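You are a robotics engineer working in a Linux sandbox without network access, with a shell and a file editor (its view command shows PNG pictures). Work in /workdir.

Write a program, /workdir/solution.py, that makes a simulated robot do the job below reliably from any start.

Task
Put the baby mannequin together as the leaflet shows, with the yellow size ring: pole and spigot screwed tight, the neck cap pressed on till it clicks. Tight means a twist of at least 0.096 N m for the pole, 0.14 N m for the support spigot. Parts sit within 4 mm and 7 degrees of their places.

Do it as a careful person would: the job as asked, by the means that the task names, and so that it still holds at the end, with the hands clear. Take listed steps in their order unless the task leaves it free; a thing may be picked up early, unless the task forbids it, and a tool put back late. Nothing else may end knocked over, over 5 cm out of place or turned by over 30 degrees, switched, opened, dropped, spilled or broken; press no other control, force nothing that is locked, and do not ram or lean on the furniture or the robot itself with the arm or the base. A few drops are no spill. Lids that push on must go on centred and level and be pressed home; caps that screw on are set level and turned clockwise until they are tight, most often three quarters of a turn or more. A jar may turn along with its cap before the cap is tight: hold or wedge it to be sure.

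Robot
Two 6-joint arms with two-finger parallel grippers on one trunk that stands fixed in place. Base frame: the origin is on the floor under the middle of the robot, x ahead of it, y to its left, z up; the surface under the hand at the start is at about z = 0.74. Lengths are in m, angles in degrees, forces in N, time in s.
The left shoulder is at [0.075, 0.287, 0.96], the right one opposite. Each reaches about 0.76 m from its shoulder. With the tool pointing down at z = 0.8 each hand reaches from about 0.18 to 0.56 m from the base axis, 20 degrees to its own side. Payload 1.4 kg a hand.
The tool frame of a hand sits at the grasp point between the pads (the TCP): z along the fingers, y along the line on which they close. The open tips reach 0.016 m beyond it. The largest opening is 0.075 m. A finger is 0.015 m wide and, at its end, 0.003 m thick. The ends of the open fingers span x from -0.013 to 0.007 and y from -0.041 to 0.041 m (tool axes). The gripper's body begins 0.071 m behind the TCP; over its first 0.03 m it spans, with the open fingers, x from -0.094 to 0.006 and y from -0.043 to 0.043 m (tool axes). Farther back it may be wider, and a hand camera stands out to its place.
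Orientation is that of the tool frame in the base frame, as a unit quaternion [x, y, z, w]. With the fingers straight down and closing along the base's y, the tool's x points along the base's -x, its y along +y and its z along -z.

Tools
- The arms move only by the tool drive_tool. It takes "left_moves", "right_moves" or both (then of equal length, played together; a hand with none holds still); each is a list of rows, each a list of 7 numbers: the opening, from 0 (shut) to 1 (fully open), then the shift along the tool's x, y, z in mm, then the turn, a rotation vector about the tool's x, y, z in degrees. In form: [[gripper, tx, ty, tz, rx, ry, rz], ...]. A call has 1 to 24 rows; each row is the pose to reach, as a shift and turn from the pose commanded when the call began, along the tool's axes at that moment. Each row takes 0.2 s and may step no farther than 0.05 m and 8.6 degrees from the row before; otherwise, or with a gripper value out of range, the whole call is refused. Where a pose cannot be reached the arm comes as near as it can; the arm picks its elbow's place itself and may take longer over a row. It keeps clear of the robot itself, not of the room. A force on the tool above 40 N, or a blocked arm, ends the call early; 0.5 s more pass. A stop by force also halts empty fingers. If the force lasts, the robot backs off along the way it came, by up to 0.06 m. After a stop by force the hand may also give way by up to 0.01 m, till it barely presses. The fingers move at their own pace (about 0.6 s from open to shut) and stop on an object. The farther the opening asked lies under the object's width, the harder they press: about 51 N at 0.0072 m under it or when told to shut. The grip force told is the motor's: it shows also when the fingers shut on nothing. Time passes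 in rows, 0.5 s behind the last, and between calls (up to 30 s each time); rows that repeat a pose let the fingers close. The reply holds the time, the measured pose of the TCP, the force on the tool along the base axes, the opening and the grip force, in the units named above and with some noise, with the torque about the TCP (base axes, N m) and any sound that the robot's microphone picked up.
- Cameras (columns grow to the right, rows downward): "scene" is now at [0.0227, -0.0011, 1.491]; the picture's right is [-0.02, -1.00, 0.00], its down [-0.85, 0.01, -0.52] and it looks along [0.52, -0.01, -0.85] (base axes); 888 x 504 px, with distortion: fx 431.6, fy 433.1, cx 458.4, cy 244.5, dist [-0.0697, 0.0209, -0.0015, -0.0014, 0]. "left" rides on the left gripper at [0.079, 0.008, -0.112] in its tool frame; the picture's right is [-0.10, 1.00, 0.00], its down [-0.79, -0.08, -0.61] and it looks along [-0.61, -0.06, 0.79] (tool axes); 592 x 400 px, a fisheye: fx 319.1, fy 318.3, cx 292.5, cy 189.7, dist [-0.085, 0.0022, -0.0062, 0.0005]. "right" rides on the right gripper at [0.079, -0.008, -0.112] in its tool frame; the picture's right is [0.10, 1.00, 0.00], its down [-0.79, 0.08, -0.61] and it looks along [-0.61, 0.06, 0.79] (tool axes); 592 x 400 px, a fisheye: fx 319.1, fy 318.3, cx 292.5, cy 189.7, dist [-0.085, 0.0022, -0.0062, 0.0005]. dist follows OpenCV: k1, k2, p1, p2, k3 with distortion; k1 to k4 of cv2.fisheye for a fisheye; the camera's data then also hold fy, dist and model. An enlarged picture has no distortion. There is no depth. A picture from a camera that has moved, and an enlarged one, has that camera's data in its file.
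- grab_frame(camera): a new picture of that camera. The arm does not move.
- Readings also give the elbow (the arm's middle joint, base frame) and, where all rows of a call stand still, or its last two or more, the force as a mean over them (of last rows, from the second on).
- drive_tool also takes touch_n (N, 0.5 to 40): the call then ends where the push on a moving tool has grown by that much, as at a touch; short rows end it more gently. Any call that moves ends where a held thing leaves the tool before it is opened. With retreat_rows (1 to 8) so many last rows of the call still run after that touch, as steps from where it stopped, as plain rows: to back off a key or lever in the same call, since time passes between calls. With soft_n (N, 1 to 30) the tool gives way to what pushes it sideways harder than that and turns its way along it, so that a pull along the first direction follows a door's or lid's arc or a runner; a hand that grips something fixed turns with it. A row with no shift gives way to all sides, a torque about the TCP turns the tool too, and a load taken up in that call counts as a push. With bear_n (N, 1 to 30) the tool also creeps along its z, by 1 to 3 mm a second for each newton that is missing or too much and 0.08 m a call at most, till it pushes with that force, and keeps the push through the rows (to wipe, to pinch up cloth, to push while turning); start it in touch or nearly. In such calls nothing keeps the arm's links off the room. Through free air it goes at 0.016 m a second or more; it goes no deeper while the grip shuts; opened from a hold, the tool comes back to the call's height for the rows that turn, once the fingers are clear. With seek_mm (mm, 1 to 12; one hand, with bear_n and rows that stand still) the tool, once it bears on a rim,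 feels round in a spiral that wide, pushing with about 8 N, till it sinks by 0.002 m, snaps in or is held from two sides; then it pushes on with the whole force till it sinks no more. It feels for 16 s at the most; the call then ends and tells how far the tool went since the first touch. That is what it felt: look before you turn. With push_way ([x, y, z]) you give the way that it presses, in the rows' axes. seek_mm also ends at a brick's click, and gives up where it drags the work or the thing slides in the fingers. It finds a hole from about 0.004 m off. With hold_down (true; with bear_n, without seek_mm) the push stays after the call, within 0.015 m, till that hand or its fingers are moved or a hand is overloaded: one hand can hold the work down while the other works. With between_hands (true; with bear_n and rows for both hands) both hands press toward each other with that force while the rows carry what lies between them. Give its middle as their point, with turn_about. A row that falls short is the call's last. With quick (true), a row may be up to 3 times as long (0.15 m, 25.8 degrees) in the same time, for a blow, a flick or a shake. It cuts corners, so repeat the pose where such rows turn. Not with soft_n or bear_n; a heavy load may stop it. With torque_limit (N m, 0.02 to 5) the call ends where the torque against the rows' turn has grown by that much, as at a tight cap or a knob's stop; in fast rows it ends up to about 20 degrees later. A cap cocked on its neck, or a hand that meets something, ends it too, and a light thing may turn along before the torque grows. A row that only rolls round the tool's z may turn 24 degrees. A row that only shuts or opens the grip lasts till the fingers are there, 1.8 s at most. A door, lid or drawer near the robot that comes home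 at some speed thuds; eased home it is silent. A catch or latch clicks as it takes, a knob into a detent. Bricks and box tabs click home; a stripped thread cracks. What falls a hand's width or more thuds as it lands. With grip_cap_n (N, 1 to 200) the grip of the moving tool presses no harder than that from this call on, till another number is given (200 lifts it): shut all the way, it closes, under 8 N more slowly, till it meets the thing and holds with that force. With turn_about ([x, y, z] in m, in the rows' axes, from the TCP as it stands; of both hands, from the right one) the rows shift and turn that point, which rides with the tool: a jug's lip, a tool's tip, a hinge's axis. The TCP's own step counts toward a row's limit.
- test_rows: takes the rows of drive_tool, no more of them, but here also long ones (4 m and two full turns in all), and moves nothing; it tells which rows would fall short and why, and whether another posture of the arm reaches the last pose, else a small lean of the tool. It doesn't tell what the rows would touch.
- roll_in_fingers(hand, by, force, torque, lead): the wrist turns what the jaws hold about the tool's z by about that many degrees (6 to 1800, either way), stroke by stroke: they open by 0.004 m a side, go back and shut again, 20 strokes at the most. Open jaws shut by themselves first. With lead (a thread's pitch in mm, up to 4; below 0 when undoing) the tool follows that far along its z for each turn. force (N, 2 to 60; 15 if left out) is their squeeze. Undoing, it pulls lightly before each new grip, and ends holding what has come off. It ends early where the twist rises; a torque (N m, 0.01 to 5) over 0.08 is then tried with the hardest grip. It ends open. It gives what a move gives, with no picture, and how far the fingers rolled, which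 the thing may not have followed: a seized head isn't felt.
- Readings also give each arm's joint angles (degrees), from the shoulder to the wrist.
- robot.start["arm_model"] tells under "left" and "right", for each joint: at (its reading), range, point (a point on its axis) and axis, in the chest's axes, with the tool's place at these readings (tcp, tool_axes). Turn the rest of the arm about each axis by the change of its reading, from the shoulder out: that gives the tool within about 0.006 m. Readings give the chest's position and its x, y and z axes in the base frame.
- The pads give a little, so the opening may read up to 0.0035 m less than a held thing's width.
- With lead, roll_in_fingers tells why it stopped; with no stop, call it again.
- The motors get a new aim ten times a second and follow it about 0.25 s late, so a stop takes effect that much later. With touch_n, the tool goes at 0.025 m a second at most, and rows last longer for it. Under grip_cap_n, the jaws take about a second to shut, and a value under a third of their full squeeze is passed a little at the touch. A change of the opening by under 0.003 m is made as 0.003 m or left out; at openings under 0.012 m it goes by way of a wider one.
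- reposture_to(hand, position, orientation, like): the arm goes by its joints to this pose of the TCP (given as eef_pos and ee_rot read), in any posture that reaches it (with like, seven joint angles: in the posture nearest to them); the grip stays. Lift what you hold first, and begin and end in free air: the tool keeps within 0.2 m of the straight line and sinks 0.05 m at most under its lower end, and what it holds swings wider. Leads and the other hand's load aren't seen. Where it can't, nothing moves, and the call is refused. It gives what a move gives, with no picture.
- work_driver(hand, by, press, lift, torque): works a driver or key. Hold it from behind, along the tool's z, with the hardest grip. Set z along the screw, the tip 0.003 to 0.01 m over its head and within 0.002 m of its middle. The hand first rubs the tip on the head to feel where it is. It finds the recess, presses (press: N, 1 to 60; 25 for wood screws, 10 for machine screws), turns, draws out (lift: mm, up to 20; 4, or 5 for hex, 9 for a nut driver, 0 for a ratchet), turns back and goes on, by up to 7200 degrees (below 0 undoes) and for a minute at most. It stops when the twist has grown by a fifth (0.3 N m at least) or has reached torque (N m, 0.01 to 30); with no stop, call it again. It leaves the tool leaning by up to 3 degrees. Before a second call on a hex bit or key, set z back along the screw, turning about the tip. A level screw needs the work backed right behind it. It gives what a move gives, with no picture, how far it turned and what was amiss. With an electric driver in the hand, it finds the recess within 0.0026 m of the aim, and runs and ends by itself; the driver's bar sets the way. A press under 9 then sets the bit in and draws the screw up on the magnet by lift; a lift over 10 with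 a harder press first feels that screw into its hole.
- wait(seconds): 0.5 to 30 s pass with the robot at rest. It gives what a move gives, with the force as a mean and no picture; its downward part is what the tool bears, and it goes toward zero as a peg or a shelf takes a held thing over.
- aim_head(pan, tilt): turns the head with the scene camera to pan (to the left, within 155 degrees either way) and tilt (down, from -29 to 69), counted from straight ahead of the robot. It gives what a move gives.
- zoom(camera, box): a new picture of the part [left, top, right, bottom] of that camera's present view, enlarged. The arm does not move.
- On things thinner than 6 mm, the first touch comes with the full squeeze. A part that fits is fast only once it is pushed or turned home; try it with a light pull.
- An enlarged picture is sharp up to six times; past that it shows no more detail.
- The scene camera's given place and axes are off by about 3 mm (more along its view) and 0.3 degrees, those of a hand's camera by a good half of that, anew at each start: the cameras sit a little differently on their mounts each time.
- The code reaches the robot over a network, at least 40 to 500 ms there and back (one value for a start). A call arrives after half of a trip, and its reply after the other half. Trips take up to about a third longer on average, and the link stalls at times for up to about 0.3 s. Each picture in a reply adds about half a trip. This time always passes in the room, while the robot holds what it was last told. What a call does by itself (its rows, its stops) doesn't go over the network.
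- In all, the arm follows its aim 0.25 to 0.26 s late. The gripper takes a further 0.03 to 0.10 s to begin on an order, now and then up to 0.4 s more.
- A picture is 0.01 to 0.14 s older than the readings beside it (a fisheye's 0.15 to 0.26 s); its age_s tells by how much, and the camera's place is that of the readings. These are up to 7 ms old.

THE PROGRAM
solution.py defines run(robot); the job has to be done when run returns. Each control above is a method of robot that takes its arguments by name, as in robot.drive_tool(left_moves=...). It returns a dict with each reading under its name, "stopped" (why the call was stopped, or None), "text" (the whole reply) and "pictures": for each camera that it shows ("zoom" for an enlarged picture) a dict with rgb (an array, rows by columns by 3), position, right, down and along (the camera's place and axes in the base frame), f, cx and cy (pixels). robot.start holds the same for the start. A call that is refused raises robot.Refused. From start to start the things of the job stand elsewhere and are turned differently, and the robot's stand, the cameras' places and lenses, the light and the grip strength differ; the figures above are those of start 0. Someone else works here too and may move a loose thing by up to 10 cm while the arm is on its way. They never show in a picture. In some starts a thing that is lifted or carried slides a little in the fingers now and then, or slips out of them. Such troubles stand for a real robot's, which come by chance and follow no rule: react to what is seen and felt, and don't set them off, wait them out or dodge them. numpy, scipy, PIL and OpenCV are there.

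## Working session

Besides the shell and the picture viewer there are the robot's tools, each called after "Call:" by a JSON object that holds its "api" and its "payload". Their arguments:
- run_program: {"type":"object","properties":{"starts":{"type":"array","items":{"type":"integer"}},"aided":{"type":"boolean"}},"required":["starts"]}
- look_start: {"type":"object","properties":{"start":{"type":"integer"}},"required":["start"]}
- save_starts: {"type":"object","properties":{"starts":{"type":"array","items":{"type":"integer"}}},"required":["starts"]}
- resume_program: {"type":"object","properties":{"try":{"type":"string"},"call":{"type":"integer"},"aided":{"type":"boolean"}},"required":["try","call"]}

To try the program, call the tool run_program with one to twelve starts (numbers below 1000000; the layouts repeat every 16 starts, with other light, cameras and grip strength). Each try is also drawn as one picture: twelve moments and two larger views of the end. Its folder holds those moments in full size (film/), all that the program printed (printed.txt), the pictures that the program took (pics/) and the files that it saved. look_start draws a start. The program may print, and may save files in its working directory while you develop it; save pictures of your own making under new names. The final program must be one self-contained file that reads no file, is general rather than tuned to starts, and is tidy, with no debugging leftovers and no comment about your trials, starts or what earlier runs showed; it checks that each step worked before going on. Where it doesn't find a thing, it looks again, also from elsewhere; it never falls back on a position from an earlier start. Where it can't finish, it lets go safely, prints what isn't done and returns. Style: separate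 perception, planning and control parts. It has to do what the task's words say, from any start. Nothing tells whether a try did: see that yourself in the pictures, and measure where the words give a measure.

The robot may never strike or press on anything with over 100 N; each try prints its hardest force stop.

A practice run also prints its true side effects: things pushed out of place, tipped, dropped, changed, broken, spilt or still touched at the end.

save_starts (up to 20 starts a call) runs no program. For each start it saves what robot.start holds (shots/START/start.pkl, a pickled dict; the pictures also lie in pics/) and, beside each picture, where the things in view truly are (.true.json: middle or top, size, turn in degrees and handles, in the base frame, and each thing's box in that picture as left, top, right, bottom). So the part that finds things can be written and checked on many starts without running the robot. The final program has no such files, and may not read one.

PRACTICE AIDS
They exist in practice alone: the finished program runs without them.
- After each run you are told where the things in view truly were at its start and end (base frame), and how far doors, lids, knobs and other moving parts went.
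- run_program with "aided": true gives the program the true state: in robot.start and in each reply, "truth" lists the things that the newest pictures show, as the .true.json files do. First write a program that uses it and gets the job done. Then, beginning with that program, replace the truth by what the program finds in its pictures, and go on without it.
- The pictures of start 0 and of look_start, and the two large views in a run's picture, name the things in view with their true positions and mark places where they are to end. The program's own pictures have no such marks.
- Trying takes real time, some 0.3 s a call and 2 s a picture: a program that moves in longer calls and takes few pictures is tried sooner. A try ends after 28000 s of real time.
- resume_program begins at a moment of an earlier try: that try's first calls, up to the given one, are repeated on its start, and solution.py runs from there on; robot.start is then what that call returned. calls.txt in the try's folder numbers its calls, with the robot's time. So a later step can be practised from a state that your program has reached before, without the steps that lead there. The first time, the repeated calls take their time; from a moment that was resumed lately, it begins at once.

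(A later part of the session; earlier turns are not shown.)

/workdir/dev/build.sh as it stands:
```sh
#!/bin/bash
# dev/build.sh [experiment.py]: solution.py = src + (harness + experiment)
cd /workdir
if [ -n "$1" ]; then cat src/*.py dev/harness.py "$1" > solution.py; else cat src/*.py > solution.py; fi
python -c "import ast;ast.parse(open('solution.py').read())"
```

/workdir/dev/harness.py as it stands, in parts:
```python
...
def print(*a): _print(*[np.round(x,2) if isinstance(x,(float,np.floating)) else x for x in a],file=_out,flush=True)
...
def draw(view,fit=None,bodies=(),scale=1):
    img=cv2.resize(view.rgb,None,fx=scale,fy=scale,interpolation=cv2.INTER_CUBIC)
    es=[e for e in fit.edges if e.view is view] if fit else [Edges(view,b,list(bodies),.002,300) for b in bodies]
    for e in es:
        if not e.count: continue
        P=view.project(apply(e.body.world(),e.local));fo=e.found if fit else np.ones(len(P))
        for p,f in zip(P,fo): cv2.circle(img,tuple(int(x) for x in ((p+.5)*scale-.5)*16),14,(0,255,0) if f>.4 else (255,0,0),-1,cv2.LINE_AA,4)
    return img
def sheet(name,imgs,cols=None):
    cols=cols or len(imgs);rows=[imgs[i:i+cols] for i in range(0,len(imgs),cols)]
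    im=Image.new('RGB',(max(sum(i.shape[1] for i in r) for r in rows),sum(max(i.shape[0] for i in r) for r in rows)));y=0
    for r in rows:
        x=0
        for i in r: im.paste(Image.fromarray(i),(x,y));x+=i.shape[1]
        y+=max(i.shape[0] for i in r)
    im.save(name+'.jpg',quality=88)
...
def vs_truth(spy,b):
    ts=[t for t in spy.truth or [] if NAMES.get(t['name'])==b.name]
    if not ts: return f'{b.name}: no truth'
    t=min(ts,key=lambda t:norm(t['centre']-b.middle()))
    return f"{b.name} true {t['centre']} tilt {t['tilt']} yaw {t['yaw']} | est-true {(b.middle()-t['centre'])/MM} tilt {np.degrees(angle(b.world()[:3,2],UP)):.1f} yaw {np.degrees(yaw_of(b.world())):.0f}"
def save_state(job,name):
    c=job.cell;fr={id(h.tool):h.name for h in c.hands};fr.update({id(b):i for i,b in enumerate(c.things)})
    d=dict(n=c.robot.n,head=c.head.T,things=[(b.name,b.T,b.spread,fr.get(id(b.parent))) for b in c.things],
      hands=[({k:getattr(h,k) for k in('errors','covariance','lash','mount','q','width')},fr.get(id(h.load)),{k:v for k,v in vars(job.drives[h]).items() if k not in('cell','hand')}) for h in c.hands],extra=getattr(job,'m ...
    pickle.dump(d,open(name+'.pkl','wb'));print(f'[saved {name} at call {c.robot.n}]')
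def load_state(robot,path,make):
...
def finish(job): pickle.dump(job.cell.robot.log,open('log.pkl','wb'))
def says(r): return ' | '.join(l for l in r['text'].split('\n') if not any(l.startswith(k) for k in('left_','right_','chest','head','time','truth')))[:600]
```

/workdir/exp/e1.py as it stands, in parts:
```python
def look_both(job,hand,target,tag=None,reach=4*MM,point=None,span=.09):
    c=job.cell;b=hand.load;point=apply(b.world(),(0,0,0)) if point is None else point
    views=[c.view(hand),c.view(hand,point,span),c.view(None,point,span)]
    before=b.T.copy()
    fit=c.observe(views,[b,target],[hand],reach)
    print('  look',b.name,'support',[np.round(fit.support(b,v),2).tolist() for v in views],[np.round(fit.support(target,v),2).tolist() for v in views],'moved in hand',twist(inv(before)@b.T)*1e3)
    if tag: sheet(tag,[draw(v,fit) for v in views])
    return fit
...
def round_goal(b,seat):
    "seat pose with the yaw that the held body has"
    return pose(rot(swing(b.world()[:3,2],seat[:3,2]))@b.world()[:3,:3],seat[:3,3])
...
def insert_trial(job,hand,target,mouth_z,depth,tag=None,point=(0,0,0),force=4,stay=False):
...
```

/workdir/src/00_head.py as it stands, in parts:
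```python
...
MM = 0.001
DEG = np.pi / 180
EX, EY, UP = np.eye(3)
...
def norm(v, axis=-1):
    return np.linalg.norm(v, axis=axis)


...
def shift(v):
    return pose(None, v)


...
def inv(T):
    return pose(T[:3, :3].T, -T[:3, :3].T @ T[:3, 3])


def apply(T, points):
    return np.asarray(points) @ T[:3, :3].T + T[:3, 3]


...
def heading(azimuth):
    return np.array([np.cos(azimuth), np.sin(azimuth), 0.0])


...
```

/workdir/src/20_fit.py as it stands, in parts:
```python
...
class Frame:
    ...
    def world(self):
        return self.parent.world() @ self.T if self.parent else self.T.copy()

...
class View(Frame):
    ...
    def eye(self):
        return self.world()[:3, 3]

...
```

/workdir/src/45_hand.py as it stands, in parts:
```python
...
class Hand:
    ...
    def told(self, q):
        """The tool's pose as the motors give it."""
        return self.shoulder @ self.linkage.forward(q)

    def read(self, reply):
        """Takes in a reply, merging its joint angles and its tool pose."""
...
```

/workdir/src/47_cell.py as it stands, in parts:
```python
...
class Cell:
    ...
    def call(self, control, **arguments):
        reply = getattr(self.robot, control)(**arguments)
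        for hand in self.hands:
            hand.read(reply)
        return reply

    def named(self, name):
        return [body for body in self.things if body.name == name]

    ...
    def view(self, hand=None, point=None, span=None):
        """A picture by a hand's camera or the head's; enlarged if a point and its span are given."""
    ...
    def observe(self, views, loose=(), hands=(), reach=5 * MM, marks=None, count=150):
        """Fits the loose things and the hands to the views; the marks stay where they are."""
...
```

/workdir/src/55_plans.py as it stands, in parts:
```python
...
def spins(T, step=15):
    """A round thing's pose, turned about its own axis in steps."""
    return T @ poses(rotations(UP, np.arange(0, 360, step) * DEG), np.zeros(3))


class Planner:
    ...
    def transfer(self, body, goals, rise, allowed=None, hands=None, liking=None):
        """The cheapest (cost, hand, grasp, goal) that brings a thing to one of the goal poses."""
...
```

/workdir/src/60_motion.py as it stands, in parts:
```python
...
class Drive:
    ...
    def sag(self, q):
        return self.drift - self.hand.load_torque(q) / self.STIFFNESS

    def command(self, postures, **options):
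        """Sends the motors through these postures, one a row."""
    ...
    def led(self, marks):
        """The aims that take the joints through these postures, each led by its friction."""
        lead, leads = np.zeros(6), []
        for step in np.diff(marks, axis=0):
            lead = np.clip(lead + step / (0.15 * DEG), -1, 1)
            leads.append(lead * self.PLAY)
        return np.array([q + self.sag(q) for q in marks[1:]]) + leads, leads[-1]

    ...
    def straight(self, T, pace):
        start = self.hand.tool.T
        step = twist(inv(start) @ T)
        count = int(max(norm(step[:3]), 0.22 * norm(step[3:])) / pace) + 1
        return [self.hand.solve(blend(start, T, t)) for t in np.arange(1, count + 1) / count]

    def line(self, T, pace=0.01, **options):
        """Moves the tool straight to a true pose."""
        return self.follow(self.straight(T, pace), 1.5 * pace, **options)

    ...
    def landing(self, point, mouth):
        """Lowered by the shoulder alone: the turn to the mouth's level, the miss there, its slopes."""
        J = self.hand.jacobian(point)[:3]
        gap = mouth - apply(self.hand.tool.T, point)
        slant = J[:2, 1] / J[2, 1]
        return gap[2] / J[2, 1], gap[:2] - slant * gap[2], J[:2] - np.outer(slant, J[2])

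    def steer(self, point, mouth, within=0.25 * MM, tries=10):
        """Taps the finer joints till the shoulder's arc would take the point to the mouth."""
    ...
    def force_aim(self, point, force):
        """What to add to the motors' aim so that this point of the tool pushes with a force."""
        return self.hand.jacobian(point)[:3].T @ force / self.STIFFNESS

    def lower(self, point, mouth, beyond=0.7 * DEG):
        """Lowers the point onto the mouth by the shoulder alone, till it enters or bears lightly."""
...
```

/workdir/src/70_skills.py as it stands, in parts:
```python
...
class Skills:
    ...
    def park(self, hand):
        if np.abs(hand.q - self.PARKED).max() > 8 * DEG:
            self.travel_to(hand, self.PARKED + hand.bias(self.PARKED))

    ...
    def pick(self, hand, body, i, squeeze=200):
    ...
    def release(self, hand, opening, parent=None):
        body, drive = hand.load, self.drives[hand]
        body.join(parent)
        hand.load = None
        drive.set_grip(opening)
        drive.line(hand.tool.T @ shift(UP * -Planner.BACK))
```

```bash
cd /workdir && cat src/52_grasps.py src/55_plans.py src/60_motion.py src/70_skills.py
```

```text
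# ======================================================================================
# Planning: grasps
# ======================================================================================

class Grasps:
    """Tool poses in a thing's frame, with the width held, the opening before, and a cost."""

    def __init__(self, rows):
        self.T, self.width, self.opening, self.cost = (np.array(column) for column in zip(*rows))


def grasp(azimuth, tilt, point, depth, width, cost, at=np.eye(4)):
    """The fingers lean so, and the spot at a depth along their pads lies on the point (mm)."""
    T = at @ pose(leaning(azimuth * DEG, tilt * DEG), np.array(point) * MM) @ shift((MM, 0, -depth * MM))
    return T, width * MM, min(width * MM + 0.022, OPEN), cost


def round_grasps(width, height, depth, tilts, best=0, cost=0.0):
    return [grasp(azimuth, tilt, (0, 0, height), depth, width, cost + ((tilt - best) / 50) ** 2)
            for azimuth in range(0, 360, 15) for tilt in tilts]


def tenon_grasps(z):
    return [grasp(azimuth, tilt, (0, 0, z + 11), 8, 50 if azimuth % 180 else 28, (tilt / 60) ** 2)
            for azimuth in (0, 90, 180, 270) for tilt in range(-20, 61, 5)]


GRASPS = {
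    "foot": Grasps(round_grasps(23.6, 16, 12, range(-30, 46, 15))),
    "cover": Grasps(round_grasps(54, 6, 12, (0,)) + round_grasps(54, 8, 12, (-30, -15, 15, 30, 38, 45))),
    "yellow": Grasps(round_grasps(34, 11, 9, (-30, -15, 0, 15, 30, 38, 45))),
    "pole": Grasps(round_grasps(18, 36, 9, (-45, 45, 50, 60), 45) + round_grasps(18, 38, 4, (0,))),
    "spigot": Grasps(round_grasps(20, 36, 9, (-45, 45, 50, 60), 45) + round_grasps(20, 38, 4, (0,))),
    "hip": Grasps(tenon_grasps(110.3)),
    "waist": Grasps(tenon_grasps(70.3)),
    "chest": Grasps(round_grasps(29.8, 126, 8, range(-20, 66, 5))),
    "neck": Grasps(round_grasps(54, 21, 6, range(-20, 66, 5))),
    "cap": Grasps(round_grasps(24, 20, 9, range(-20, 66, 5))),
}

# ======================================================================================
# Planning: which hand takes a thing, and how
# ======================================================================================

def spins(T, step=15):
    """A round thing's pose, turned about its own axis in steps."""
    return T @ poses(rotations(UP, np.arange(0, 360, step) * DEG), np.zeros(3))


class Planner:
    BACK = 0.045

    def __init__(self, cell):
        self.cell = cell

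    def room(self, hand, without=(), extra=(), alone=False):
        """The obstacles for a hand; alone leaves out the other arm."""
        other = self.cell.other(hand)
        bodies = [b for b in self.cell.things if hand.tool not in b.chain() and b not in without]
        centres, radii = other.balls(other.q + other.bias(other.q), other.tool_balls(other.width))
        return Room(hand, bodies + list(extra), None if alone else np.c_[centres, radii])

    def stations(self, tools, rise):
        """The poses that a hand passes at a grasp: there, backed off, and raised."""
        marks = [tools @ shift(UP * -back) for back in (0, self.BACK / 3, self.BACK)]
        return np.stack(marks + [shift(UP * rise) @ tools], -3)

    def strain(self, hand, tools, rise):
        """A cost for how near the arm comes to its limits there; infinite beyond them."""
        margin = hand.margin(hand.rough(self.stations(tools, rise))).min(-1)
        return np.where(margin > 2 * DEG, np.exp(-margin / (6 * DEG)) * 3, np.inf)

    def crowding(self, room, tool, opening, rise):
        """A cost for how near the hand comes to things there; infinite if it touches."""
        actual = room.hand.rough(self.stations(tool, rise)[:3])
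        table, rest = room.gaps(actual, room.hand.tool_balls(opening))
        if table.min() < 0.5 * MM or rest.min() < 1.5 * MM:
            return np.inf
        return 3 * np.exp(-rest.min() / (3 * MM))

    def transfer(self, body, goals, rise, allowed=None, hands=None, liking=None):
        """The cheapest (cost, hand, grasp, goal) that brings a thing to one of the goal poses."""
        grasps, best = GRASPS[body.name], (np.inf, None, None, None)
        for hand in hands or self.cell.hands:
            picks, places = body.world() @ grasps.T, goals[None] @ grasps.T[:, None]
            costs = grasps.cost + self.strain(hand, picks, 0.04)
            if allowed is not None:
                costs = np.where(allowed, costs, np.inf)
            usable = np.flatnonzero(np.isfinite(costs))
            totals = costs[usable, None] + self.strain(hand, places[usable], rise)
            if liking:
                totals = totals + liking(hand, places[usable])
            here = self.room(hand, alone=True)
            there, at_pick = self.room(hand, [body], alone=True), {}
            for flat in np.argsort(totals, axis=None)[:600]:
                k, j = np.unravel_index(flat, totals.shape)
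                i, total = usable[k], totals[k, j]
                if total >= best[0]:
                    break
                if i not in at_pick:
                    at_pick[i] = self.crowding(here, picks[i], grasps.opening[i], 0.04)
                total += at_pick[i]
                if total < best[0]:
                    total += self.crowding(there, places[i, j], grasps.opening[i], rise)
                    best = min(best, (total, hand, i, goals[j]), key=lambda b: b[0])
        return best

# ======================================================================================
# Control: moving the arms
# ======================================================================================

class Drive:
    """Moves one arm, making up for the friction and the softness of its joints."""
    STIFFNESS = np.array([80, 80, 80, 10, 10, 10.0])
    PLAY = np.array([0.35, 1.4, 1.0, 1.35, 1.0, 1.05]) * DEG
    TAP = np.array([0.75, 1.8, 1.55, 1.7, 1.25, 1.2]) * DEG

    def __init__(self, cell, hand):
        self.cell, self.hand = cell, hand
        self.aim, self.drift, self.grip = hand.q.copy(), np.zeros(6), 1.0
        self.taps = np.array([self.TAP, self.TAP])

    def rows(self, rows, **options):
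        return self.cell.call("drive_tool", **{self.hand.name + "_moves": rows}, **options)

    def sag(self, q):
        return self.drift - self.hand.load_torque(q) / self.STIFFNESS

    def command(self, postures, **options):
        """Sends the motors through these postures, one a row."""
        postures = np.clip(postures, self.hand.linkage.low, self.hand.linkage.high)
        marks = [self.aim]
        for q in postures:
            step = twist(inv(self.hand.told(marks[-1])) @ self.hand.told(q))
            count = int(max(norm(step[:3]) / 0.046, norm(step[3:]) / (8 * DEG))) + 1
            marks += list(np.linspace(marks[-1], q, count + 1)[1:])
        for i in range(1, len(marks), 24):
            back = inv(self.hand.told(self.aim))
            steps = [twist(back @ self.hand.told(q)) for q in marks[i:i + 24]]
            reply = self.rows([[self.grip, *(s[:3] / MM).tolist(), *(s[3:] / DEG).tolist()] for s in steps],
                              **options)
            self.aim = marks[i:i + 24][-1]
            if reply["stopped"]:
                self.aim = self.hand.q + self.sag(self.hand.q)
                break
        return reply

    def led(self, marks):
        """The aims that take the joints through these postures, each led by its friction."""
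        lead, leads = np.zeros(6), []
        for step in np.diff(marks, axis=0):
            lead = np.clip(lead + step / (0.15 * DEG), -1, 1)
            leads.append(lead * self.PLAY)
        return np.array([q + self.sag(q) for q in marks[1:]]) + leads, leads[-1]

    def follow(self, postures, pace=0.03, **options):
        """Moves through read postures by so much a row."""
        marks = [self.hand.q]
        for q in postures:
            step = twist(inv(self.hand.told(marks[-1])) @ self.hand.told(q))
            size = max(norm(step[:3]), 0.22 * norm(step[3:]), 0.15 * np.abs(q - marks[-1]).max())
            marks += list(np.linspace(marks[-1], q, int(size / pace) + 2)[1:])
        aims, lead = self.led(np.array(marks))
        reply = self.command([*aims, aims[-1], aims[-1], aims[-1] - lead], **options)
        if not reply["stopped"]:
            miss = np.clip(marks[-1] - self.hand.q, -2 * DEG, 2 * DEG)
            self.drift += np.abs(lead / self.PLAY) * (0.1 * miss + 0.6 * (miss - np.clip(miss, -0.8 * DEG, 0.8 * DEG)))
        return reply

    def straight(self, T, pace):
        start = self.hand.tool.T
        step = twist(inv(start) @ T)
        count = int(max(norm(step[:3]), 0.22 * norm(step[3:])) / pace) + 1
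        return [self.hand.solve(blend(start, T, t)) for t in np.arange(1, count + 1) / count]

    def line(self, T, pace=0.01, **options):
        """Moves the tool straight to a true pose."""
        return self.follow(self.straight(T, pace), 1.5 * pace, **options)

    def tap(self, wanted):
        """Moves the joints by small angles with one short pulse, and learns how hard that takes."""
        before, joints = self.hand.q, np.arange(6)
        way = np.sign(wanted) * (np.abs(wanted) > 0.03 * DEG)
        side = (way > 0).astype(int)
        size = self.taps[side, joints] + np.minimum(np.abs(wanted), 0.8 * DEG) / 0.6
        rest = before + self.sag(before)
        self.command([rest + way * size, rest + wanted.clip(-0.3 * DEG, 0.3 * DEG) * np.abs(way)])
        went = (self.hand.q - before) * way
        seen = np.where(went > 0.07 * DEG, size - went / 0.6, np.maximum(size, self.taps[side, joints] + 0.15 * DEG))
        self.taps[side, joints] += np.abs(way) * 0.75 * (seen - self.taps[side, joints])
        self.taps = self.taps.clip(0.3 * self.TAP, 2 * self.TAP)

    def trim(self, T, point=(0, 0, 0), within=1.0 * MM, tries=8):
        """Taps the joints till this point of the tool is near its place in the true pose."""
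        for _ in range(tries):
            miss = apply(T, point) - apply(self.hand.tool.T, point)
            askew = rotvec(T[:3, :3] @ self.hand.tool.T[:3, :3].T)
            if norm(miss) < within and norm(askew) < 1.2 * DEG:
                return True
            A = self.hand.jacobian(point) / np.repeat([0.3 * MM, 0.5 * DEG], 3)[:, None]
            b = np.r_[miss / (0.3 * MM), askew / (0.5 * DEG)]
            self.tap(np.linalg.solve(A.T @ A + np.diag((np.array([1, 0.6, 0.6, 2, 2, 2]) * DEG / 4) ** -2), A.T @ b))
        return False

    def landing(self, point, mouth):
        """Lowered by the shoulder alone: the turn to the mouth's level, the miss there, its slopes."""
        J = self.hand.jacobian(point)[:3]
        gap = mouth - apply(self.hand.tool.T, point)
        slant = J[:2, 1] / J[2, 1]
        return gap[2] / J[2, 1], gap[:2] - slant * gap[2], J[:2] - np.outer(slant, J[2])

    def steer(self, point, mouth, within=0.25 * MM, tries=10):
        """Taps the finer joints till the shoulder's arc would take the point to the mouth."""
        ease = np.array([0.2, 0, 0.05, 1, 1, 0.5])
        for _ in range(tries):
            _, miss, A = self.landing(point, mouth)
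            if norm(miss) < within:
                return True
            self.tap(ease * (A.T @ np.linalg.solve((A * ease) @ A.T, miss)))
        return False

    def force_aim(self, point, force):
        """What to add to the motors' aim so that this point of the tool pushes with a force."""
        return self.hand.jacobian(point)[:3].T @ force / self.STIFFNESS

    def lower(self, point, mouth, beyond=0.7 * DEG):
        """Lowers the point onto the mouth by the shoulder alone, till it enters or bears lightly."""
        travel = self.landing(point, mouth)[0] + beyond
        q = self.hand.q
        brace = np.clip(self.force_aim(point, -2 * UP), -0.55 * self.PLAY, 0.55 * self.PLAY)
        brace[1] = self.PLAY[1]
        steps = np.linspace(0, travel, int(abs(travel) / (0.2 * DEG)) + 2)
        return self.command([q + self.sag(q) + brace + np.eye(6)[1] * s for s in [*steps, travel]])

    def push(self, point, force, T=None, stir=0.0):
        """Pushes with a force, on the way to a true pose if given, and stirs the wrist meanwhile."""
        q = self.hand.q
        aims = [q + self.sag(q)] if T is None else list(self.led(np.array([q, *self.straight(T, 2 * MM)]))[0])
        extra = self.force_aim(point, force)
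        aims += [aims[-1] + extra * s for s in np.linspace(0, 1, int(norm(force) / 2) + 2)[1:]]
        if stir:
            across = np.linalg.svd(force[None])[2][1:]
            rest = aims[-1]
            for k, size in enumerate(np.r_[0.5, np.linspace(stir and 1, 0.3, 15)]):
                aims.append(rest + self.force_aim(point, stir * size * heading(k * 1.3)[:2] @ across))
            aims.append(rest)
        return self.command([*aims, aims[-1]])

    def relax(self):
        return self.command([self.hand.q + self.sag(self.hand.q)] * 2)

    def set_grip(self, opening, **options):
        self.grip = float(np.clip(opening / OPEN, 0, 1))
        return self.rows([[self.grip, 0, 0, 0, 0, 0, 0]], **options)

# ======================================================================================
# Control: skills
# ======================================================================================

class Skills:
    PARKED = np.array([-62, 4, 96, 78, 90, 0]) * DEG

    def __init__(self, robot):
        self.cell = Cell(robot)
        self.planner = Planner(self.cell)
        self.drives = {hand: Drive(self.cell, hand) for hand in self.cell.hands}

    def travel_to(self, hand, actual, pace=0.03):
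        on_tool, upright = hand.tool_balls(hand.width), None
        if hand.load:
            on_tool = np.r_[on_tool, cover_balls(hand.load.shape, hand.load.T)]
            upright = hand.load.T[:3, 2] if hand.load.shape.radius > 0.085 else None
        way = self.planner.room(hand).route(hand.q + hand.bias(hand.q), actual, on_tool, upright)
        reply = self.drives[hand].follow([q - hand.bias(q - hand.bias(q)) for q in way], pace)
        if reply["stopped"]:
            raise Trouble(f"the {hand.name} arm was stopped on its way: {reply['stopped']}")

    def travel(self, hand, T):
        self.travel_to(hand, hand.solve(T) + hand.bias(hand.solve(T)), 0.02 if hand.load else 0.03)

    def park(self, hand):
        if np.abs(hand.q - self.PARKED).max() > 8 * DEG:
            self.travel_to(hand, self.PARKED + hand.bias(self.PARKED))

    def calibrate(self, hand):
        """Looks at the things from several postures, to learn how the arm truly stands."""
        mounted = False
        for x, y, z, azimuth, tilt in ((0.33, 0.22, 1.0, -15, 0), (0.40, 0.12, 1.02, -60, 25),
                                       (0.42, 0.2, 1.02, 20, 10), (0.36, 0.3, 1.0, -75, -5)):
            self.travel(hand, pose(leaning(azimuth * DEG * hand.side, tilt * DEG), (x, y * hand.side, z)))
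            mounted = mounted or self.cell.find_mount(hand)
            print("locate", hand.name, mounted, self.cell.locate(hand), hand.doubt() / MM)
        self.park(hand)

    def pick(self, hand, body, i, squeeze=200):
        cell, drive, grasps = self.cell, self.drives[hand], GRASPS[body.name]
        self.park(cell.other(hand))
        drive.grip = grasps.opening[i] / OPEN
        self.travel(hand, body.world() @ grasps.T[i] @ shift(UP * -Planner.BACK))
        for back in (0.018, 0):
            views = [cell.view(hand), cell.view(None, body.middle(), 3 * body.shape.radius)]
            fit = cell.observe(views, [body], [hand])
            print("pick look", fit.support(body), fit.support())
            drive.line(body.world() @ grasps.T[i] @ shift(UP * -back))
        T = body.world() @ grasps.T[i]
        print("before trim", twist(inv(T) @ hand.tool.T) * 1e3)
        drive.trim(T, within=1.2 * MM)
        print("after trim", twist(inv(T) @ hand.tool.T) * 1e3)
        drive.set_grip(0, grip_cap_n=squeeze)
        print("width", hand.width / MM, grasps.width[i] / MM, hand.squeeze)
        body.join(hand.tool)
        body.T = shift(-EY * apply(body.T, grasps.T[i][:3, 3])[1]) @ body.T
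        body.spread = np.diag(np.repeat([1.5 * MM, 2 * DEG], 3) ** 2)
        hand.load = body
        drive.line(shift(UP * 0.04) @ hand.tool.T)

    def release(self, hand, opening, parent=None):
        body, drive = hand.load, self.drives[hand]
        body.join(parent)
        hand.load = None
        drive.set_grip(opening)
        drive.line(hand.tool.T @ shift(UP * -Planner.BACK))
```

```bash
cd /workdir && cat dev/harness.py exp/e1.py dev/lib.py; tail -60 solution.py; ls runs
```

```text
# ---------------------------------------------------------------- dev harness
import pickle, os, time, sys
from PIL import Image
np.set_printoptions(precision=2, suppress=True, linewidth=170)
NAMES={'mannequin foot':'foot','cover ring':'cover','yellow size ring':'yellow','hip piece':'hip','waist piece':'waist','chest piece':'chest','neck piece':'neck','mannequin arm':'arm','pole':'pole','support spigot':'spigot','neck cap':'cap','peg board':'board','arm holder':'holder','blue size ring':'blue'}
_out=open('out.txt','w');_print=print
def print(*a): _print(*[np.round(x,2) if isinstance(x,(float,np.floating)) else x for x in a],file=_out,flush=True)
class Spy:
    def __init__(s,robot): s.r=robot;s.start=robot.start;s.Refused=robot.Refused;s.n=0;s.log=[];s.truth=robot.start.get('truth');s.last=robot.start;s.seen={}
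    def __getattr__(s,k):
        def f(**a):
            r=getattr(s.r,k)(**a);s.n+=1;s.last=r
            if r.get('truth'):
                s.truth=r['truth']
                for t in r['truth']: s.seen[NAMES.get(t['name'])]=t
            s.log.append((s.n,k,a,{x:y for x,y in r.items() if x!='pictures'}));return r
        return f
_vi=View.__init__
def _keep(self,picture,*a): _vi(self,picture,*a);self.rgb=picture['rgb'];self.picture=picture
View.__init__=_keep
def draw(view,fit=None,bodies=(),scale=1):
    img=cv2.resize(view.rgb,None,fx=scale,fy=scale,interpolation=cv2.INTER_CUBIC)
    es=[e for e in fit.edges if e.view is view] if fit else [Edges(view,b,list(bodies),.002,300) for b in bodies]
    for e in es:
        if not e.count: continue
        P=view.project(apply(e.body.world(),e.local));fo=e.found if fit else np.ones(len(P))
        for p,f in zip(P,fo): cv2.circle(img,tuple(int(x) for x in ((p+.5)*scale-.5)*16),14,(0,255,0) if f>.4 else (255,0,0),-1,cv2.LINE_AA,4)
    return img
def sheet(name,imgs,cols=None):
    cols=cols or len(imgs);rows=[imgs[i:i+cols] for i in range(0,len(imgs),cols)]
    im=Image.new('RGB',(max(sum(i.shape[1] for i in r) for r in rows),sum(max(i.shape[0] for i in r) for r in rows)));y=0
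    for r in rows:
        x=0
        for i in r: im.paste(Image.fromarray(i),(x,y));x+=i.shape[1]
        y+=max(i.shape[0] for i in r)
    im.save(name+'.jpg',quality=88)
def from_truth(cell,truth):
    "bodies from the practice aid, refined on zooms"
    things=[];views=[]
    for t in truth:
        n=NAMES.get(t['name'])
        if not n: continue
        sh=SHAPES[n];R=rot(UP*t['yaw']*DEG);b=Body(n,sh,pose(R,np.array(t['centre'])-R@sh.centre));b.truth=t
        if t['tilt']==0: b.T[2,3]=TABLE_Z
        things.append(b)
    cell.things=things;up=[b for b in things if b.truth['tilt']==0]
    for b in things: b.view=cell.view(None,np.array(b.truth['centre']),2.4*b.shape.radius)
    for reach in (.008,.002):
        Fit([b.view for b in up],up,[Prior(cell.head,[.004,.004,.008,.006,.006,.006])]+[Prior(b,[.0005,.0005,1e-5,1e-4,1e-4,.01]) for b in up],(),reach,80)
    for b in up: b.spread=np.diag(np.array([.0005,.0005,.0002,.003,.003,.01])**2)
    for b in things:
        if b in up: continue
        c=np.array(b.truth['centre']);best=[];v=b.view;arm=b.name=='arm'
        for yaw in np.arange(0,360,15)*DEG:
          for roll in (np.arange(0,360,30)*DEG if arm else [0]):
           for pitch in ([90] if arm and b.truth['tilt']>55 else [90,60,30,10] if arm else [b.truth['tilt']]):
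            R=rot(UP*yaw)@rot(EY*pitch*DEG)@rot(UP*roll)@(rot(EY*13*DEG) if arm else np.eye(3))
            if abs(np.degrees(angle(R[:,2],UP))-b.truth['tilt'])>14: continue
            b.T=pose(R,c-R@b.shape.centre)
            if arm: sc=np.mean(v.sample(v.project(apply(b.T,cloud(b.shape,.01)))[None])[0][:,0])
            else: sc=np.mean(Edges(v,b,up,.0015,60).score[:,0])
            best.append((sc,b.T))
        best.sort(key=lambda x:-x[0]);res=[]
        for _,T in best[:16 if arm else 5]:
            mid=Frame(T@shift(b.shape.centre));b.parent=mid;b.T=shift(-b.shape.centre)
            f=Fit([v],[b],[Prior(mid,[.001]*3+[.3]*3)],up,reach=.012 if arm else .005,count=60)
            res.append((f.support()[0]-abs(np.degrees(angle(b.world()[:3,2],UP))-b.truth['tilt'])/50,b.world()));b.parent=None
        res.sort(key=lambda x:-x[0]);b.T=res[0][1]
def vs_truth(spy,b):
    ts=[t for t in spy.truth or [] if NAMES.get(t['name'])==b.name]
    if not ts: return f'{b.name}: no truth'
    t=min(ts,key=lambda t:norm(t['centre']-b.middle()))
    return f"{b.name} true {t['centre']} tilt {t['tilt']} yaw {t['yaw']} | est-true {(b.middle()-t['centre'])/MM} tilt {np.degrees(angle(b.world()[:3,2],UP)):.1f} yaw {np.degrees(yaw_of(b.world())):.0f}"
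def save_state(job,name):
    c=job.cell;fr={id(h.tool):h.name for h in c.hands};fr.update({id(b):i for i,b in enumerate(c.things)})
    d=dict(n=c.robot.n,head=c.head.T,things=[(b.name,b.T,b.spread,fr.get(id(b.parent))) for b in c.things],
      hands=[({k:getattr(h,k) for k in('errors','covariance','lash','mount','q','width')},fr.get(id(h.load)),{k:v for k,v in vars(job.drives[h]).items() if k not in('cell','hand')}) for h in c.hands],extra=getattr(job,'memory',None))
    pickle.dump(d,open(name+'.pkl','wb'));print(f'[saved {name} at call {c.robot.n}]')
def load_state(robot,path,make):
    d=pickle.load(open(path,'rb'));st=pickle.load(open(os.path.dirname(path)+'/start.pkl','rb'))
    spy=Spy(robot);now=spy.start;spy.start=st;spy.n=d['n'];pickle.dump(st,open('start.pkl','wb'));job=make(spy);c=job.cell
    c.head=Frame(d['head']);c.things=[Body(n,SHAPES[n],T) for n,T,_,_ in d['things']]
    fr={h.name:h.tool for h in c.hands};fr.update(dict(enumerate(c.things)))
    for b,(_,_,sp,par) in zip(c.things,d['things']): b.spread=sp;b.parent=fr.get(par)
    for h,(v,load,dr) in zip(c.hands,d['hands']):
        vars(h).update(v);h.load=fr.get(load);vars(job.drives[h]).update({k:x for k,x in dr.items() if k in vars(job.drives[h])});h.read(now)
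    if d['extra'] is not None: job.memory=d['extra']
    return job
def begin(robot,make):
    pickle.dump(robot.start,open('start.pkl','wb'));return make(Spy(robot))
def finish(job): pickle.dump(job.cell.robot.log,open('log.pkl','wb'))
def says(r): return ' | '.join(l for l in r['text'].split('\n') if not any(l.startswith(k) for k in('left_','right_','chest','head','time','truth')))[:600]
def look_both(job,hand,target,tag=None,reach=4*MM,point=None,span=.09):
    c=job.cell;b=hand.load;point=apply(b.world(),(0,0,0)) if point is None else point
    views=[c.view(hand),c.view(hand,point,span),c.view(None,point,span)]
    before=b.T.copy()
    fit=c.observe(views,[b,target],[hand],reach)
    print('  look',b.name,'support',[np.round(fit.support(b,v),2).tolist() for v in views],[np.round(fit.support(target,v),2).tolist() for v in views],'moved in hand',twist(inv(before)@b.T)*1e3)
    if tag: sheet(tag,[draw(v,fit) for v in views])
    return fit
def aim_at(job,hand,goal,lift,within=.7*MM):
    "bring the held body to goal raised by lift"
    b=hand.load;d=job.drives[hand];T=shift(UP*lift)@goal@inv(b.T)
    if norm(T[:3,3]-hand.tool.T[:3,3])>.003: d.line(T)
    e0=twist(inv(goal)@b.world())*1e3;n=job.cell.robot.n
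    ok=d.trim(T,b.T[:3,3],within);print('  aim',lift,'line',e0,'trim',twist(inv(goal)@b.world())*1e3,ok,job.cell.robot.n-n)
def round_goal(b,seat):
    "seat pose with the yaw that the held body has"
    return pose(rot(swing(b.world()[:3,2],seat[:3,2]))@b.world()[:3,:3],seat[:3,3])
def startup(robot):
    job=begin(robot,Skills);c=job.cell
    for h in c.hands: job.drives[h].follow([job.PARKED])
    c.call('aim_head',pan=8,tilt=56);r=c.robot.grab_frame(camera='scene');c.head=Frame(View.told(r['pictures']['scene']))
    from_truth(c,r['truth'])
    for b in c.things: print(vs_truth(c.robot,b))
    for h in c.hands: job.calibrate(h)
    save_state(job,'calibrated');return job
def insert_trial(job,hand,target,mouth_z,depth,tag=None,point=(0,0,0),force=4,stay=False):
    c=job.cell;b=hand.load;d=job.drives[hand];n0=c.robot.n
    def rel(): return apply(inv(target.world()),apply(b.world(),point))/MM-(0,0,mouth_z)
    def look(tag=None):
        p=apply(b.world(),point);views=[c.view(hand),c.view(hand,p,.08)];fit=c.observe(views,[b,target],[hand],2.5*MM)
        if tag: sheet(tag,[draw(v,fit) for v in views])
    seat=round_goal(b,target.world()@shift(UP*mouth_z*MM))
    d.line(shift(UP*.006)@seat@inv(b.T));msg=f'hover {rel()}'
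    for k in range(4):
        look(tag and tag+'_a');pt=apply(b.T,point);mouth=apply(target.world(),(0,0,mouth_z*MM))
        miss=d.landing(pt,mouth)[1];msg+=f' miss {miss/MM}'
        if norm(miss)<.3*MM or k==3: break
        n=c.robot.n;d.steer(pt,mouth);msg+=f' taps {c.robot.n-n}'
    msg+=f' at {rel()}';d.lower(pt,mouth);msg+=f' lowered {rel()}';look(tag and tag+'_b');msg+=f' seen {rel()}'
    ok=rel()[2]<-1.5
    if not ok:
        d.push(pt,-2.5*UP,None,3.);msg+=f' stirred {rel()}';look();msg+=f' seen {rel()}';ok=rel()[2]<-1.5
    if ok:
        d.push(pt,-force*UP,round_goal(b,target.world()@shift(UP*(mouth_z-depth)*MM))@inv(b.T));msg+=f' pushed {rel()}';look(tag and tag+'_c');msg+=f' seen {rel()}'
    print('trial',ok,c.robot.n-n0,msg)
    if not(ok and stay): d.line(shift(UP*(.012-rel()[2]*MM))@hand.tool.T,.004)
    return ok
import glob,os,pickle,json,time,sys
import numpy as np
from PIL import Image
np.set_printoptions(precision=3,suppress=True,linewidth=170)
for _f in sorted(glob.glob('/workdir/src/*.py')): exec(compile(open(_f).read(),_f,'exec'))
def loadpic(path):
    p=json.load(open(path[:-4]+'.json'));p={k:(np.array(v) if isinstance(v,list) else v) for k,v in p.items()}
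    p['rgb']=np.array(Image.open(path).convert('RGB'));return p
def mkview(p,*a):
    v=View(p,*a);v.rgb=p['rgb'];return v
def draw(view,bodies,fit=None,scale=1,crop=None,scenery=()):
    img=cv2.resize(view.rgb,None,fx=scale,fy=scale,interpolation=cv2.INTER_CUBIC);allp=[]
    for b in bodies:
        es=[e for e in fit.edges if e.view is view and e.body is b] if fit else [Edges(view,b,list(bodies)+list(scenery),.002,300)]
        for e in es:
            if not e.count: continue
            P=view.project(apply(b.world(),e.local));allp.append(P);fo=e.found if fit else np.ones(len(P))
            for p,f in zip(P,fo): cv2.circle(img,tuple(int(x) for x in ((p+.5)*scale-.5)*16),14,(0,255,0) if f>.4 else (255,0,0),-1,cv2.LINE_AA,4)
    if crop and allp:
        P=np.concatenate(allp);c=(P.min(0)+P.max(0))/2*scale
        img=cv2.getRectSubPix(img,crop,(float(int(c[0])),float(int(c[1]))))
    return img
def grid(imgs,cols,path='/tmp/a.png'):
    W=max(i.shape[1] for i in imgs);H=max(i.shape[0] for i in imgs)
    im=Image.new('RGB',(W*cols,H*((len(imgs)+cols-1)//cols)))
    for k,i in enumerate(imgs): im.paste(Image.fromarray(i),((k%cols)*W,(k//cols)*H))
    im.save(path)
def look_both(job,hand,target,tag=None,reach=4*MM,point=None,span=.09):
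    c=job.cell;b=hand.load;point=apply(b.world(),(0,0,0)) if point is None else point
    views=[c.view(hand),c.view(hand,point,span),c.view(None,point,span)]
    before=b.T.copy()
    fit=c.observe(views,[b,target],[hand],reach)
    print('  look',b.name,'support',[np.round(fit.support(b,v),2).tolist() for v in views],[np.round(fit.support(target,v),2).tolist() for v in views],'moved in hand',twist(inv(before)@b.T)*1e3)
    if tag: sheet(tag,[draw(v,fit) for v in views])
    return fit
def aim_at(job,hand,goal,lift,within=.7*MM):
    "bring the held body to goal raised by lift"
    b=hand.load;d=job.drives[hand];T=shift(UP*lift)@goal@inv(b.T)
    if norm(T[:3,3]-hand.tool.T[:3,3])>.003: d.line(T)
    e0=twist(inv(goal)@b.world())*1e3;n=job.cell.robot.n
    ok=d.trim(T,b.T[:3,3],within);print('  aim',lift,'line',e0,'trim',twist(inv(goal)@b.world())*1e3,ok,job.cell.robot.n-n)
def round_goal(b,seat):
    "seat pose with the yaw that the held body has"
    return pose(rot(swing(b.world()[:3,2],seat[:3,2]))@b.world()[:3,:3],seat[:3,3])
def startup(robot):
    job=begin(robot,Skills);c=job.cell
    for h in c.hands: job.drives[h].follow([job.PARKED])
    c.call('aim_head',pan=8,tilt=56);r=c.robot.grab_frame(camera='scene');c.head=Frame(View.told(r['pictures']['scene']))
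    from_truth(c,r['truth'])
    for b in c.things: print(vs_truth(c.robot,b))
    for h in c.hands: job.calibrate(h)
    save_state(job,'calibrated');return job
def insert_trial(job,hand,target,mouth_z,depth,tag=None,point=(0,0,0),force=4,stay=False):
    c=job.cell;b=hand.load;d=job.drives[hand];n0=c.robot.n
    def rel(): return apply(inv(target.world()),apply(b.world(),point))/MM-(0,0,mouth_z)
    def look(tag=None):
        p=apply(b.world(),point);views=[c.view(hand),c.view(hand,p,.08)];fit=c.observe(views,[b,target],[hand],2.5*MM)
        if tag: sheet(tag,[draw(v,fit) for v in views])
    seat=round_goal(b,target.world()@shift(UP*mouth_z*MM))
    d.line(shift(UP*.006)@seat@inv(b.T));msg=f'hover {rel()}'
    for k in range(4):
        look(tag and tag+'_a');pt=apply(b.T,point);mouth=apply(target.world(),(0,0,mouth_z*MM))
        miss=d.landing(pt,mouth)[1];msg+=f' miss {miss/MM}'
        if norm(miss)<.3*MM or k==3: break
        n=c.robot.n;d.steer(pt,mouth);msg+=f' taps {c.robot.n-n}'
    msg+=f' at {rel()}';d.lower(pt,mouth);msg+=f' lowered {rel()}';look(tag and tag+'_b');msg+=f' seen {rel()}'
    ok=rel()[2]<-1.5
    if not ok:
        d.push(pt,-2.5*UP,None,3.);msg+=f' stirred {rel()}';look();msg+=f' seen {rel()}';ok=rel()[2]<-1.5
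    if ok:
        d.push(pt,-force*UP,round_goal(b,target.world()@shift(UP*(mouth_z-depth)*MM))@inv(b.T));msg+=f' pushed {rel()}';look(tag and tag+'_c');msg+=f' seen {rel()}'
    print('trial',ok,c.robot.n-n0,msg)
    if not(ok and stay): d.line(shift(UP*(.012-rel()[2]*MM))@hand.tool.T,.004)
    return ok
def run(robot):
    job=load_state(robot,'/workdir/runs/012_start0/calibrated.pkl',Skills);c=job.cell
    try:
        foot=c.named('foot')[0];b=c.named('cover')[0]
        seat=foot.world()@shift(UP*9*MM)
        t=time.time();cost,hand,i,goal=job.planner.transfer(b,spins(seat),0.04);print('plan',cost,hand.name,i,time.time()-t)
        job.pick(hand,b,i);print(vs_truth(c.robot,b))
        job.travel(hand,shift(UP*.04)@goal@inv(b.T));look_both(job,hand,foot)
        for k in range(8): insert_trial(job,hand,foot,20,11,stay=k==7)
        print(job.drives[hand].taps/DEG,job.drives[hand].drift/DEG)
        job.drives[hand].relax();job.release(hand,.075,foot);job.park(hand);c.view();print(vs_truth(c.robot,b))
        save_state(job,'cover_done')
    finally: finish(job)
002_start5
003_start5
004_start0
005_start0
005_start3
006_start0
007_start0
009_start0
009_start1
009_start13
009_start2
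009_start3
009_start8
010_start16
010_start21
011_start0
012_start0
013_start0
014_start0
014_start21
015_start0
```

View /workdir/start0/pics/000_scene.png

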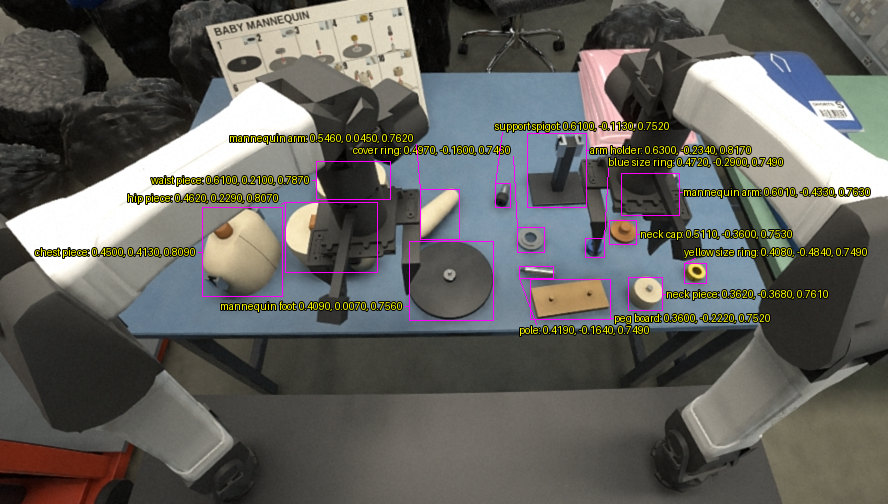

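```bash
cd /workdir && export OMP_NUM_THREADS=1 OPENBLAS_NUM_THREADS=1 && python - <<'E'
import re
s=open('src/60_motion.py').read()
a=s.index("    def lower(self");b=s.index("    def relax(self")
s=s[:a]+'''    def lower(self, point, mouth, depth, force=4.0):
        """Lowers the point by the shoulder alone, till it is so deep in the mouth or bears on it."""
        q, level = self.hand.q, mouth[2] - depth
        extra = self.force_aim(point, -force * UP)
        rest = q + self.sag(q) + np.clip(extra / 2, -0.55 * self.play, 0.55 * self.play)
        rest[1] = (q + self.sag(q))[1] + self.play[1]
        travel, done = self.landing(point, mouth)[0], -0.5 * DEG
        for share in (0.3, 0.65, 1.0):
            goal = travel + share * max(extra[1], 1.2 * DEG)
            steps = np.linspace(done, goal, int(abs(goal - done) / (0.2 * DEG)) + 2)[1:]
            self.command([rest + np.eye(6)[1] * s for s in [*steps, goal]])
            done = goal
            if apply(self.hand.tool.T, point)[2] < level:
                return True
        return False

    def push(self, point, force, T=None, stir=0.0):
        """Pushes with a force, on the way to a true pose if given, and stirs the wrist meanwhile."""
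        q, extra = self.hand.q, self.force_aim(point, force)
        if T is None:
            aims = [q + self.sag(q) + np.eye(6)[1] * np.sign(extra[1]) * self.play[1]]
        else:
            aims = list(self.led(np.array([q, *self.straight(T, 2 * MM)]))[0])
        aims += [aims[-1] + extra * s for s in np.linspace(0, 1, int(norm(force) / 2) + 2)[1:]]
        if stir:
            across, rest = np.linalg.svd(force[None])[2][1:], aims[-1]
            for k, size in enumerate(np.r_[np.linspace(0.4, 1, 14), 0.6, 0.3, 0]):
                aims.append(rest + self.force_aim(point, stir * size * heading(k * 1.3)[:2] @ across))
        return self.command([*aims, aims[-1]])

'''+s[b:]
s=s.replace("self.taps = np.array([self.TAP, self.TAP])","self.taps, self.play = np.array([self.TAP, self.TAP]), self.PLAY.copy()\n        self.record = []")
s=s.replace("leads.append(lead * self.PLAY)","leads.append(lead * self.play)")
a=s.index('        if not reply["stopped"]:\n            miss');b=s.index("        return reply\n\n    def straight")
s=s[:a]+'''        if not reply["stopped"]:
            self.record.append((marks[-1], lead / self.play, marks[-1] - self.hand.q, marks[-1] - marks[-2], self.hand.load and self.hand.load.name))
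'''+s[b:]
s=s.replace('''    def relax(self):''','''    def sync(self):
        """Makes the motors' aim known again, in free air."""
        T = self.hand.told(self.hand.q)
        self.aim = self.hand.q.copy()
        return self.cell.call("reposture_to", hand=self.hand.name, position=T[:3, 3].tolist(),
                              orientation=Rotation.from_matrix(T[:3, :3]).as_quat().tolist(),
                              like=np.insert(self.aim / DEG, 2, 0).tolist())

    def relax(self):''')
open('src/60_motion.py','w').write(s)
s=open('exp/e1.py').read()
a=s.index("def insert_trial")
s=s[:a]+'''def insert_trial(job,hand,target,mouth_z,depth,tag=None,point=(0,0,0),force=4,stay=False,enter=2.5):
    c=job.cell;b=hand.load;d=job.drives[hand];n0=c.robot.n
    def rel(): return apply(inv(target.world()),apply(b.world(),point))/MM-(0,0,mouth_z)
    def look(tag=None):
        p=apply(b.world(),point);views=[c.view(hand),c.view(hand,p,.08)];fit=c.observe(views,[b,target],[hand],2.5*MM)
        if tag: sheet(tag,[draw(v,fit) for v in views])
    seat=round_goal(b,target.world()@shift(UP*mouth_z*MM))
    d.line(shift(UP*.007)@seat@shift(-np.array(point))@inv(b.T));msg=f'hover {rel()}'
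    for k in range(4):
        look(tag and tag+'_a');pt=apply(b.T,point);mouth=apply(target.world(),(0,0,mouth_z*MM))
        miss=d.landing(pt,mouth)[1];msg+=f' miss {miss/MM}'
        if norm(miss)<.3*MM or k==3: break
        n=c.robot.n;d.steer(pt,mouth);msg+=f' taps {c.robot.n-n}'
    msg+=f' at {rel()}';n=c.robot.n;ok=d.lower(pt,mouth,enter*MM);msg+=f' lowered{c.robot.n-n} {rel()}';look(tag and tag+'_b');msg+=f' seen {rel()}'
    if not ok:
        d.push(pt,-2.5*UP,None,3.);msg+=f' STIRRED {rel()}';look();msg+=f' seen {rel()}';ok=rel()[2]<-1.5
    if ok:
        d.push(pt,-force*UP,round_goal(b,target.world()@shift(UP*(mouth_z-depth)*MM))@shift(-np.array(point))@inv(b.T));msg+=f' pushed {rel()}';look(tag and tag+'_c');msg+=f' seen {rel()}'
    print('trial',ok,c.robot.n-n0,msg)
    if not(ok and stay): d.line(shift(UP*(.014-rel()[2]*MM))@hand.tool.T,.004)
    return ok
def show_record(d):
    for q,l,m,st,ld in d.record: print('rec',np.round(l,1),np.round(m/DEG,2),np.round(st/DEG,1),ld)
'''
open('exp/e1.py','w').write(s)
E
cat exp/e1.py > /tmp/e.py; cat >> /tmp/e.py <<'E'
def run(robot):
    job=load_state(robot,'/workdir/runs/012_start0/calibrated.pkl',Skills);c=job.cell
    try:
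        for h in c.hands:
            d=job.drives[h];print('drift',d.drift/DEG,'aim-q',(d.aim-h.q)/DEG);d.drift*=0;q=h.q;t=c.robot.last.get('time');r=d.sync();print('sync',(h.q-q)/DEG,t,r['time'],says(r))
        foot=c.named('foot')[0];b=c.named('cover')[0]
        seat=foot.world()@shift(UP*9*MM)
        t=time.time();cost,hand,i,goal=job.planner.transfer(b,spins(seat),0.04);print('plan',cost,hand.name,i,time.time()-t)
        job.pick(hand,b,i);print(vs_truth(c.robot,b))
        job.travel(hand,shift(UP*.04)@goal@inv(b.T));look_both(job,hand,foot)
        for k in range(8):
            ok=insert_trial(job,hand,foot,20,11,stay=k>=5)
            if ok and k>=5: break
        show_record(job.drives[hand])
        job.drives[hand].relax();job.release(hand,.075,foot);job.park(hand);c.view();print(vs_truth(c.robot,b));print(vs_truth(c.robot,foot))
        save_state(job,'cover_done')
    finally: finish(job)
E
dev/build.sh /tmp/e.py
```

```text
(no output)
```

Call:
{"api": "resume_program", "payload": {"try": "012_start0", "call": 38, "aided": true}}

```text
start 0: the program ran to its end; ended at 291 s after 204 calls; force stops 0; side effects: none; picture: runs/016_start0/film.png
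truly, at the start (base frame, m): mannequin foot middle [0.409, 0.007, 0.756], turned 81.0 degrees; cover ring middle [0.497, -0.16, 0.746], turned -68.0 degrees; yellow size ring middle [0.408, -0.484, 0.749], turned 152.0 degrees; hip piece middle [0.462, 0.229, 0.807], turned -91.0 degrees; waist piece middle [0.61, 0.21, 0.787], turned 86.0 degrees; chest piece middle [0.45, 0.413, 0.809], turned 167.0 degrees; neck piece middle [0.362, -0.368, 0.761], turned 148.0 degrees; mannequin arm middle [0.601, -0.433, 0.763], turned 52.0 degrees; mannequin arm middle [0.546, 0.045, 0.762], turned -38.0 degrees; pole middle [0.419, -0.164, 0.749], turned -9.0 degrees; support spigot middle [0.61, -0.113, 0.752], turned 59.0 degrees; neck cap middle [0.511, -0.36, 0.753], turned -85.0 degrees; peg board middle [0.36, -0.222, 0.752], turned -83.0 degrees; blue size ring middle [0.472, -0.29, 0.749], turned -90.0 degrees; arm holder middle [0.63, -0.234, 0.817], turned -88.0 degrees
truly, at the end (base frame, m): mannequin foot middle [0.409, 0.007, 0.756], turned 81.0 degrees; cover ring middle [0.409, 0.008, 0.756], turned 164.0 degrees; yellow size ring middle [0.408, -0.484, 0.749], turned 152.0 degrees; hip piece middle [0.462, 0.229, 0.807], turned -91.0 degrees; waist piece middle [0.61, 0.21, 0.787], turned 86.0 degrees; chest piece middle [0.45, 0.413, 0.809], turned 167.0 degrees; neck piece middle [0.362, -0.368, 0.761], turned 148.0 degrees; mannequin arm middle [0.601, -0.433, 0.763], turned 52.0 degrees; mannequin arm middle [0.546, 0.045, 0.762], turned -38.0 degrees; pole middle [0.419, -0.164, 0.749], turned -9.0 degrees; support spigot middle [0.61, -0.113, 0.752], turned 59.0 degrees; neck cap middle [0.511, -0.36, 0.753], turned -85.0 degrees; peg board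 middle [0.36, -0.222, 0.752], turned -83.0 degrees; blue size ring middle [0.472, -0.29, 0.749], turned -90.0 degrees
```

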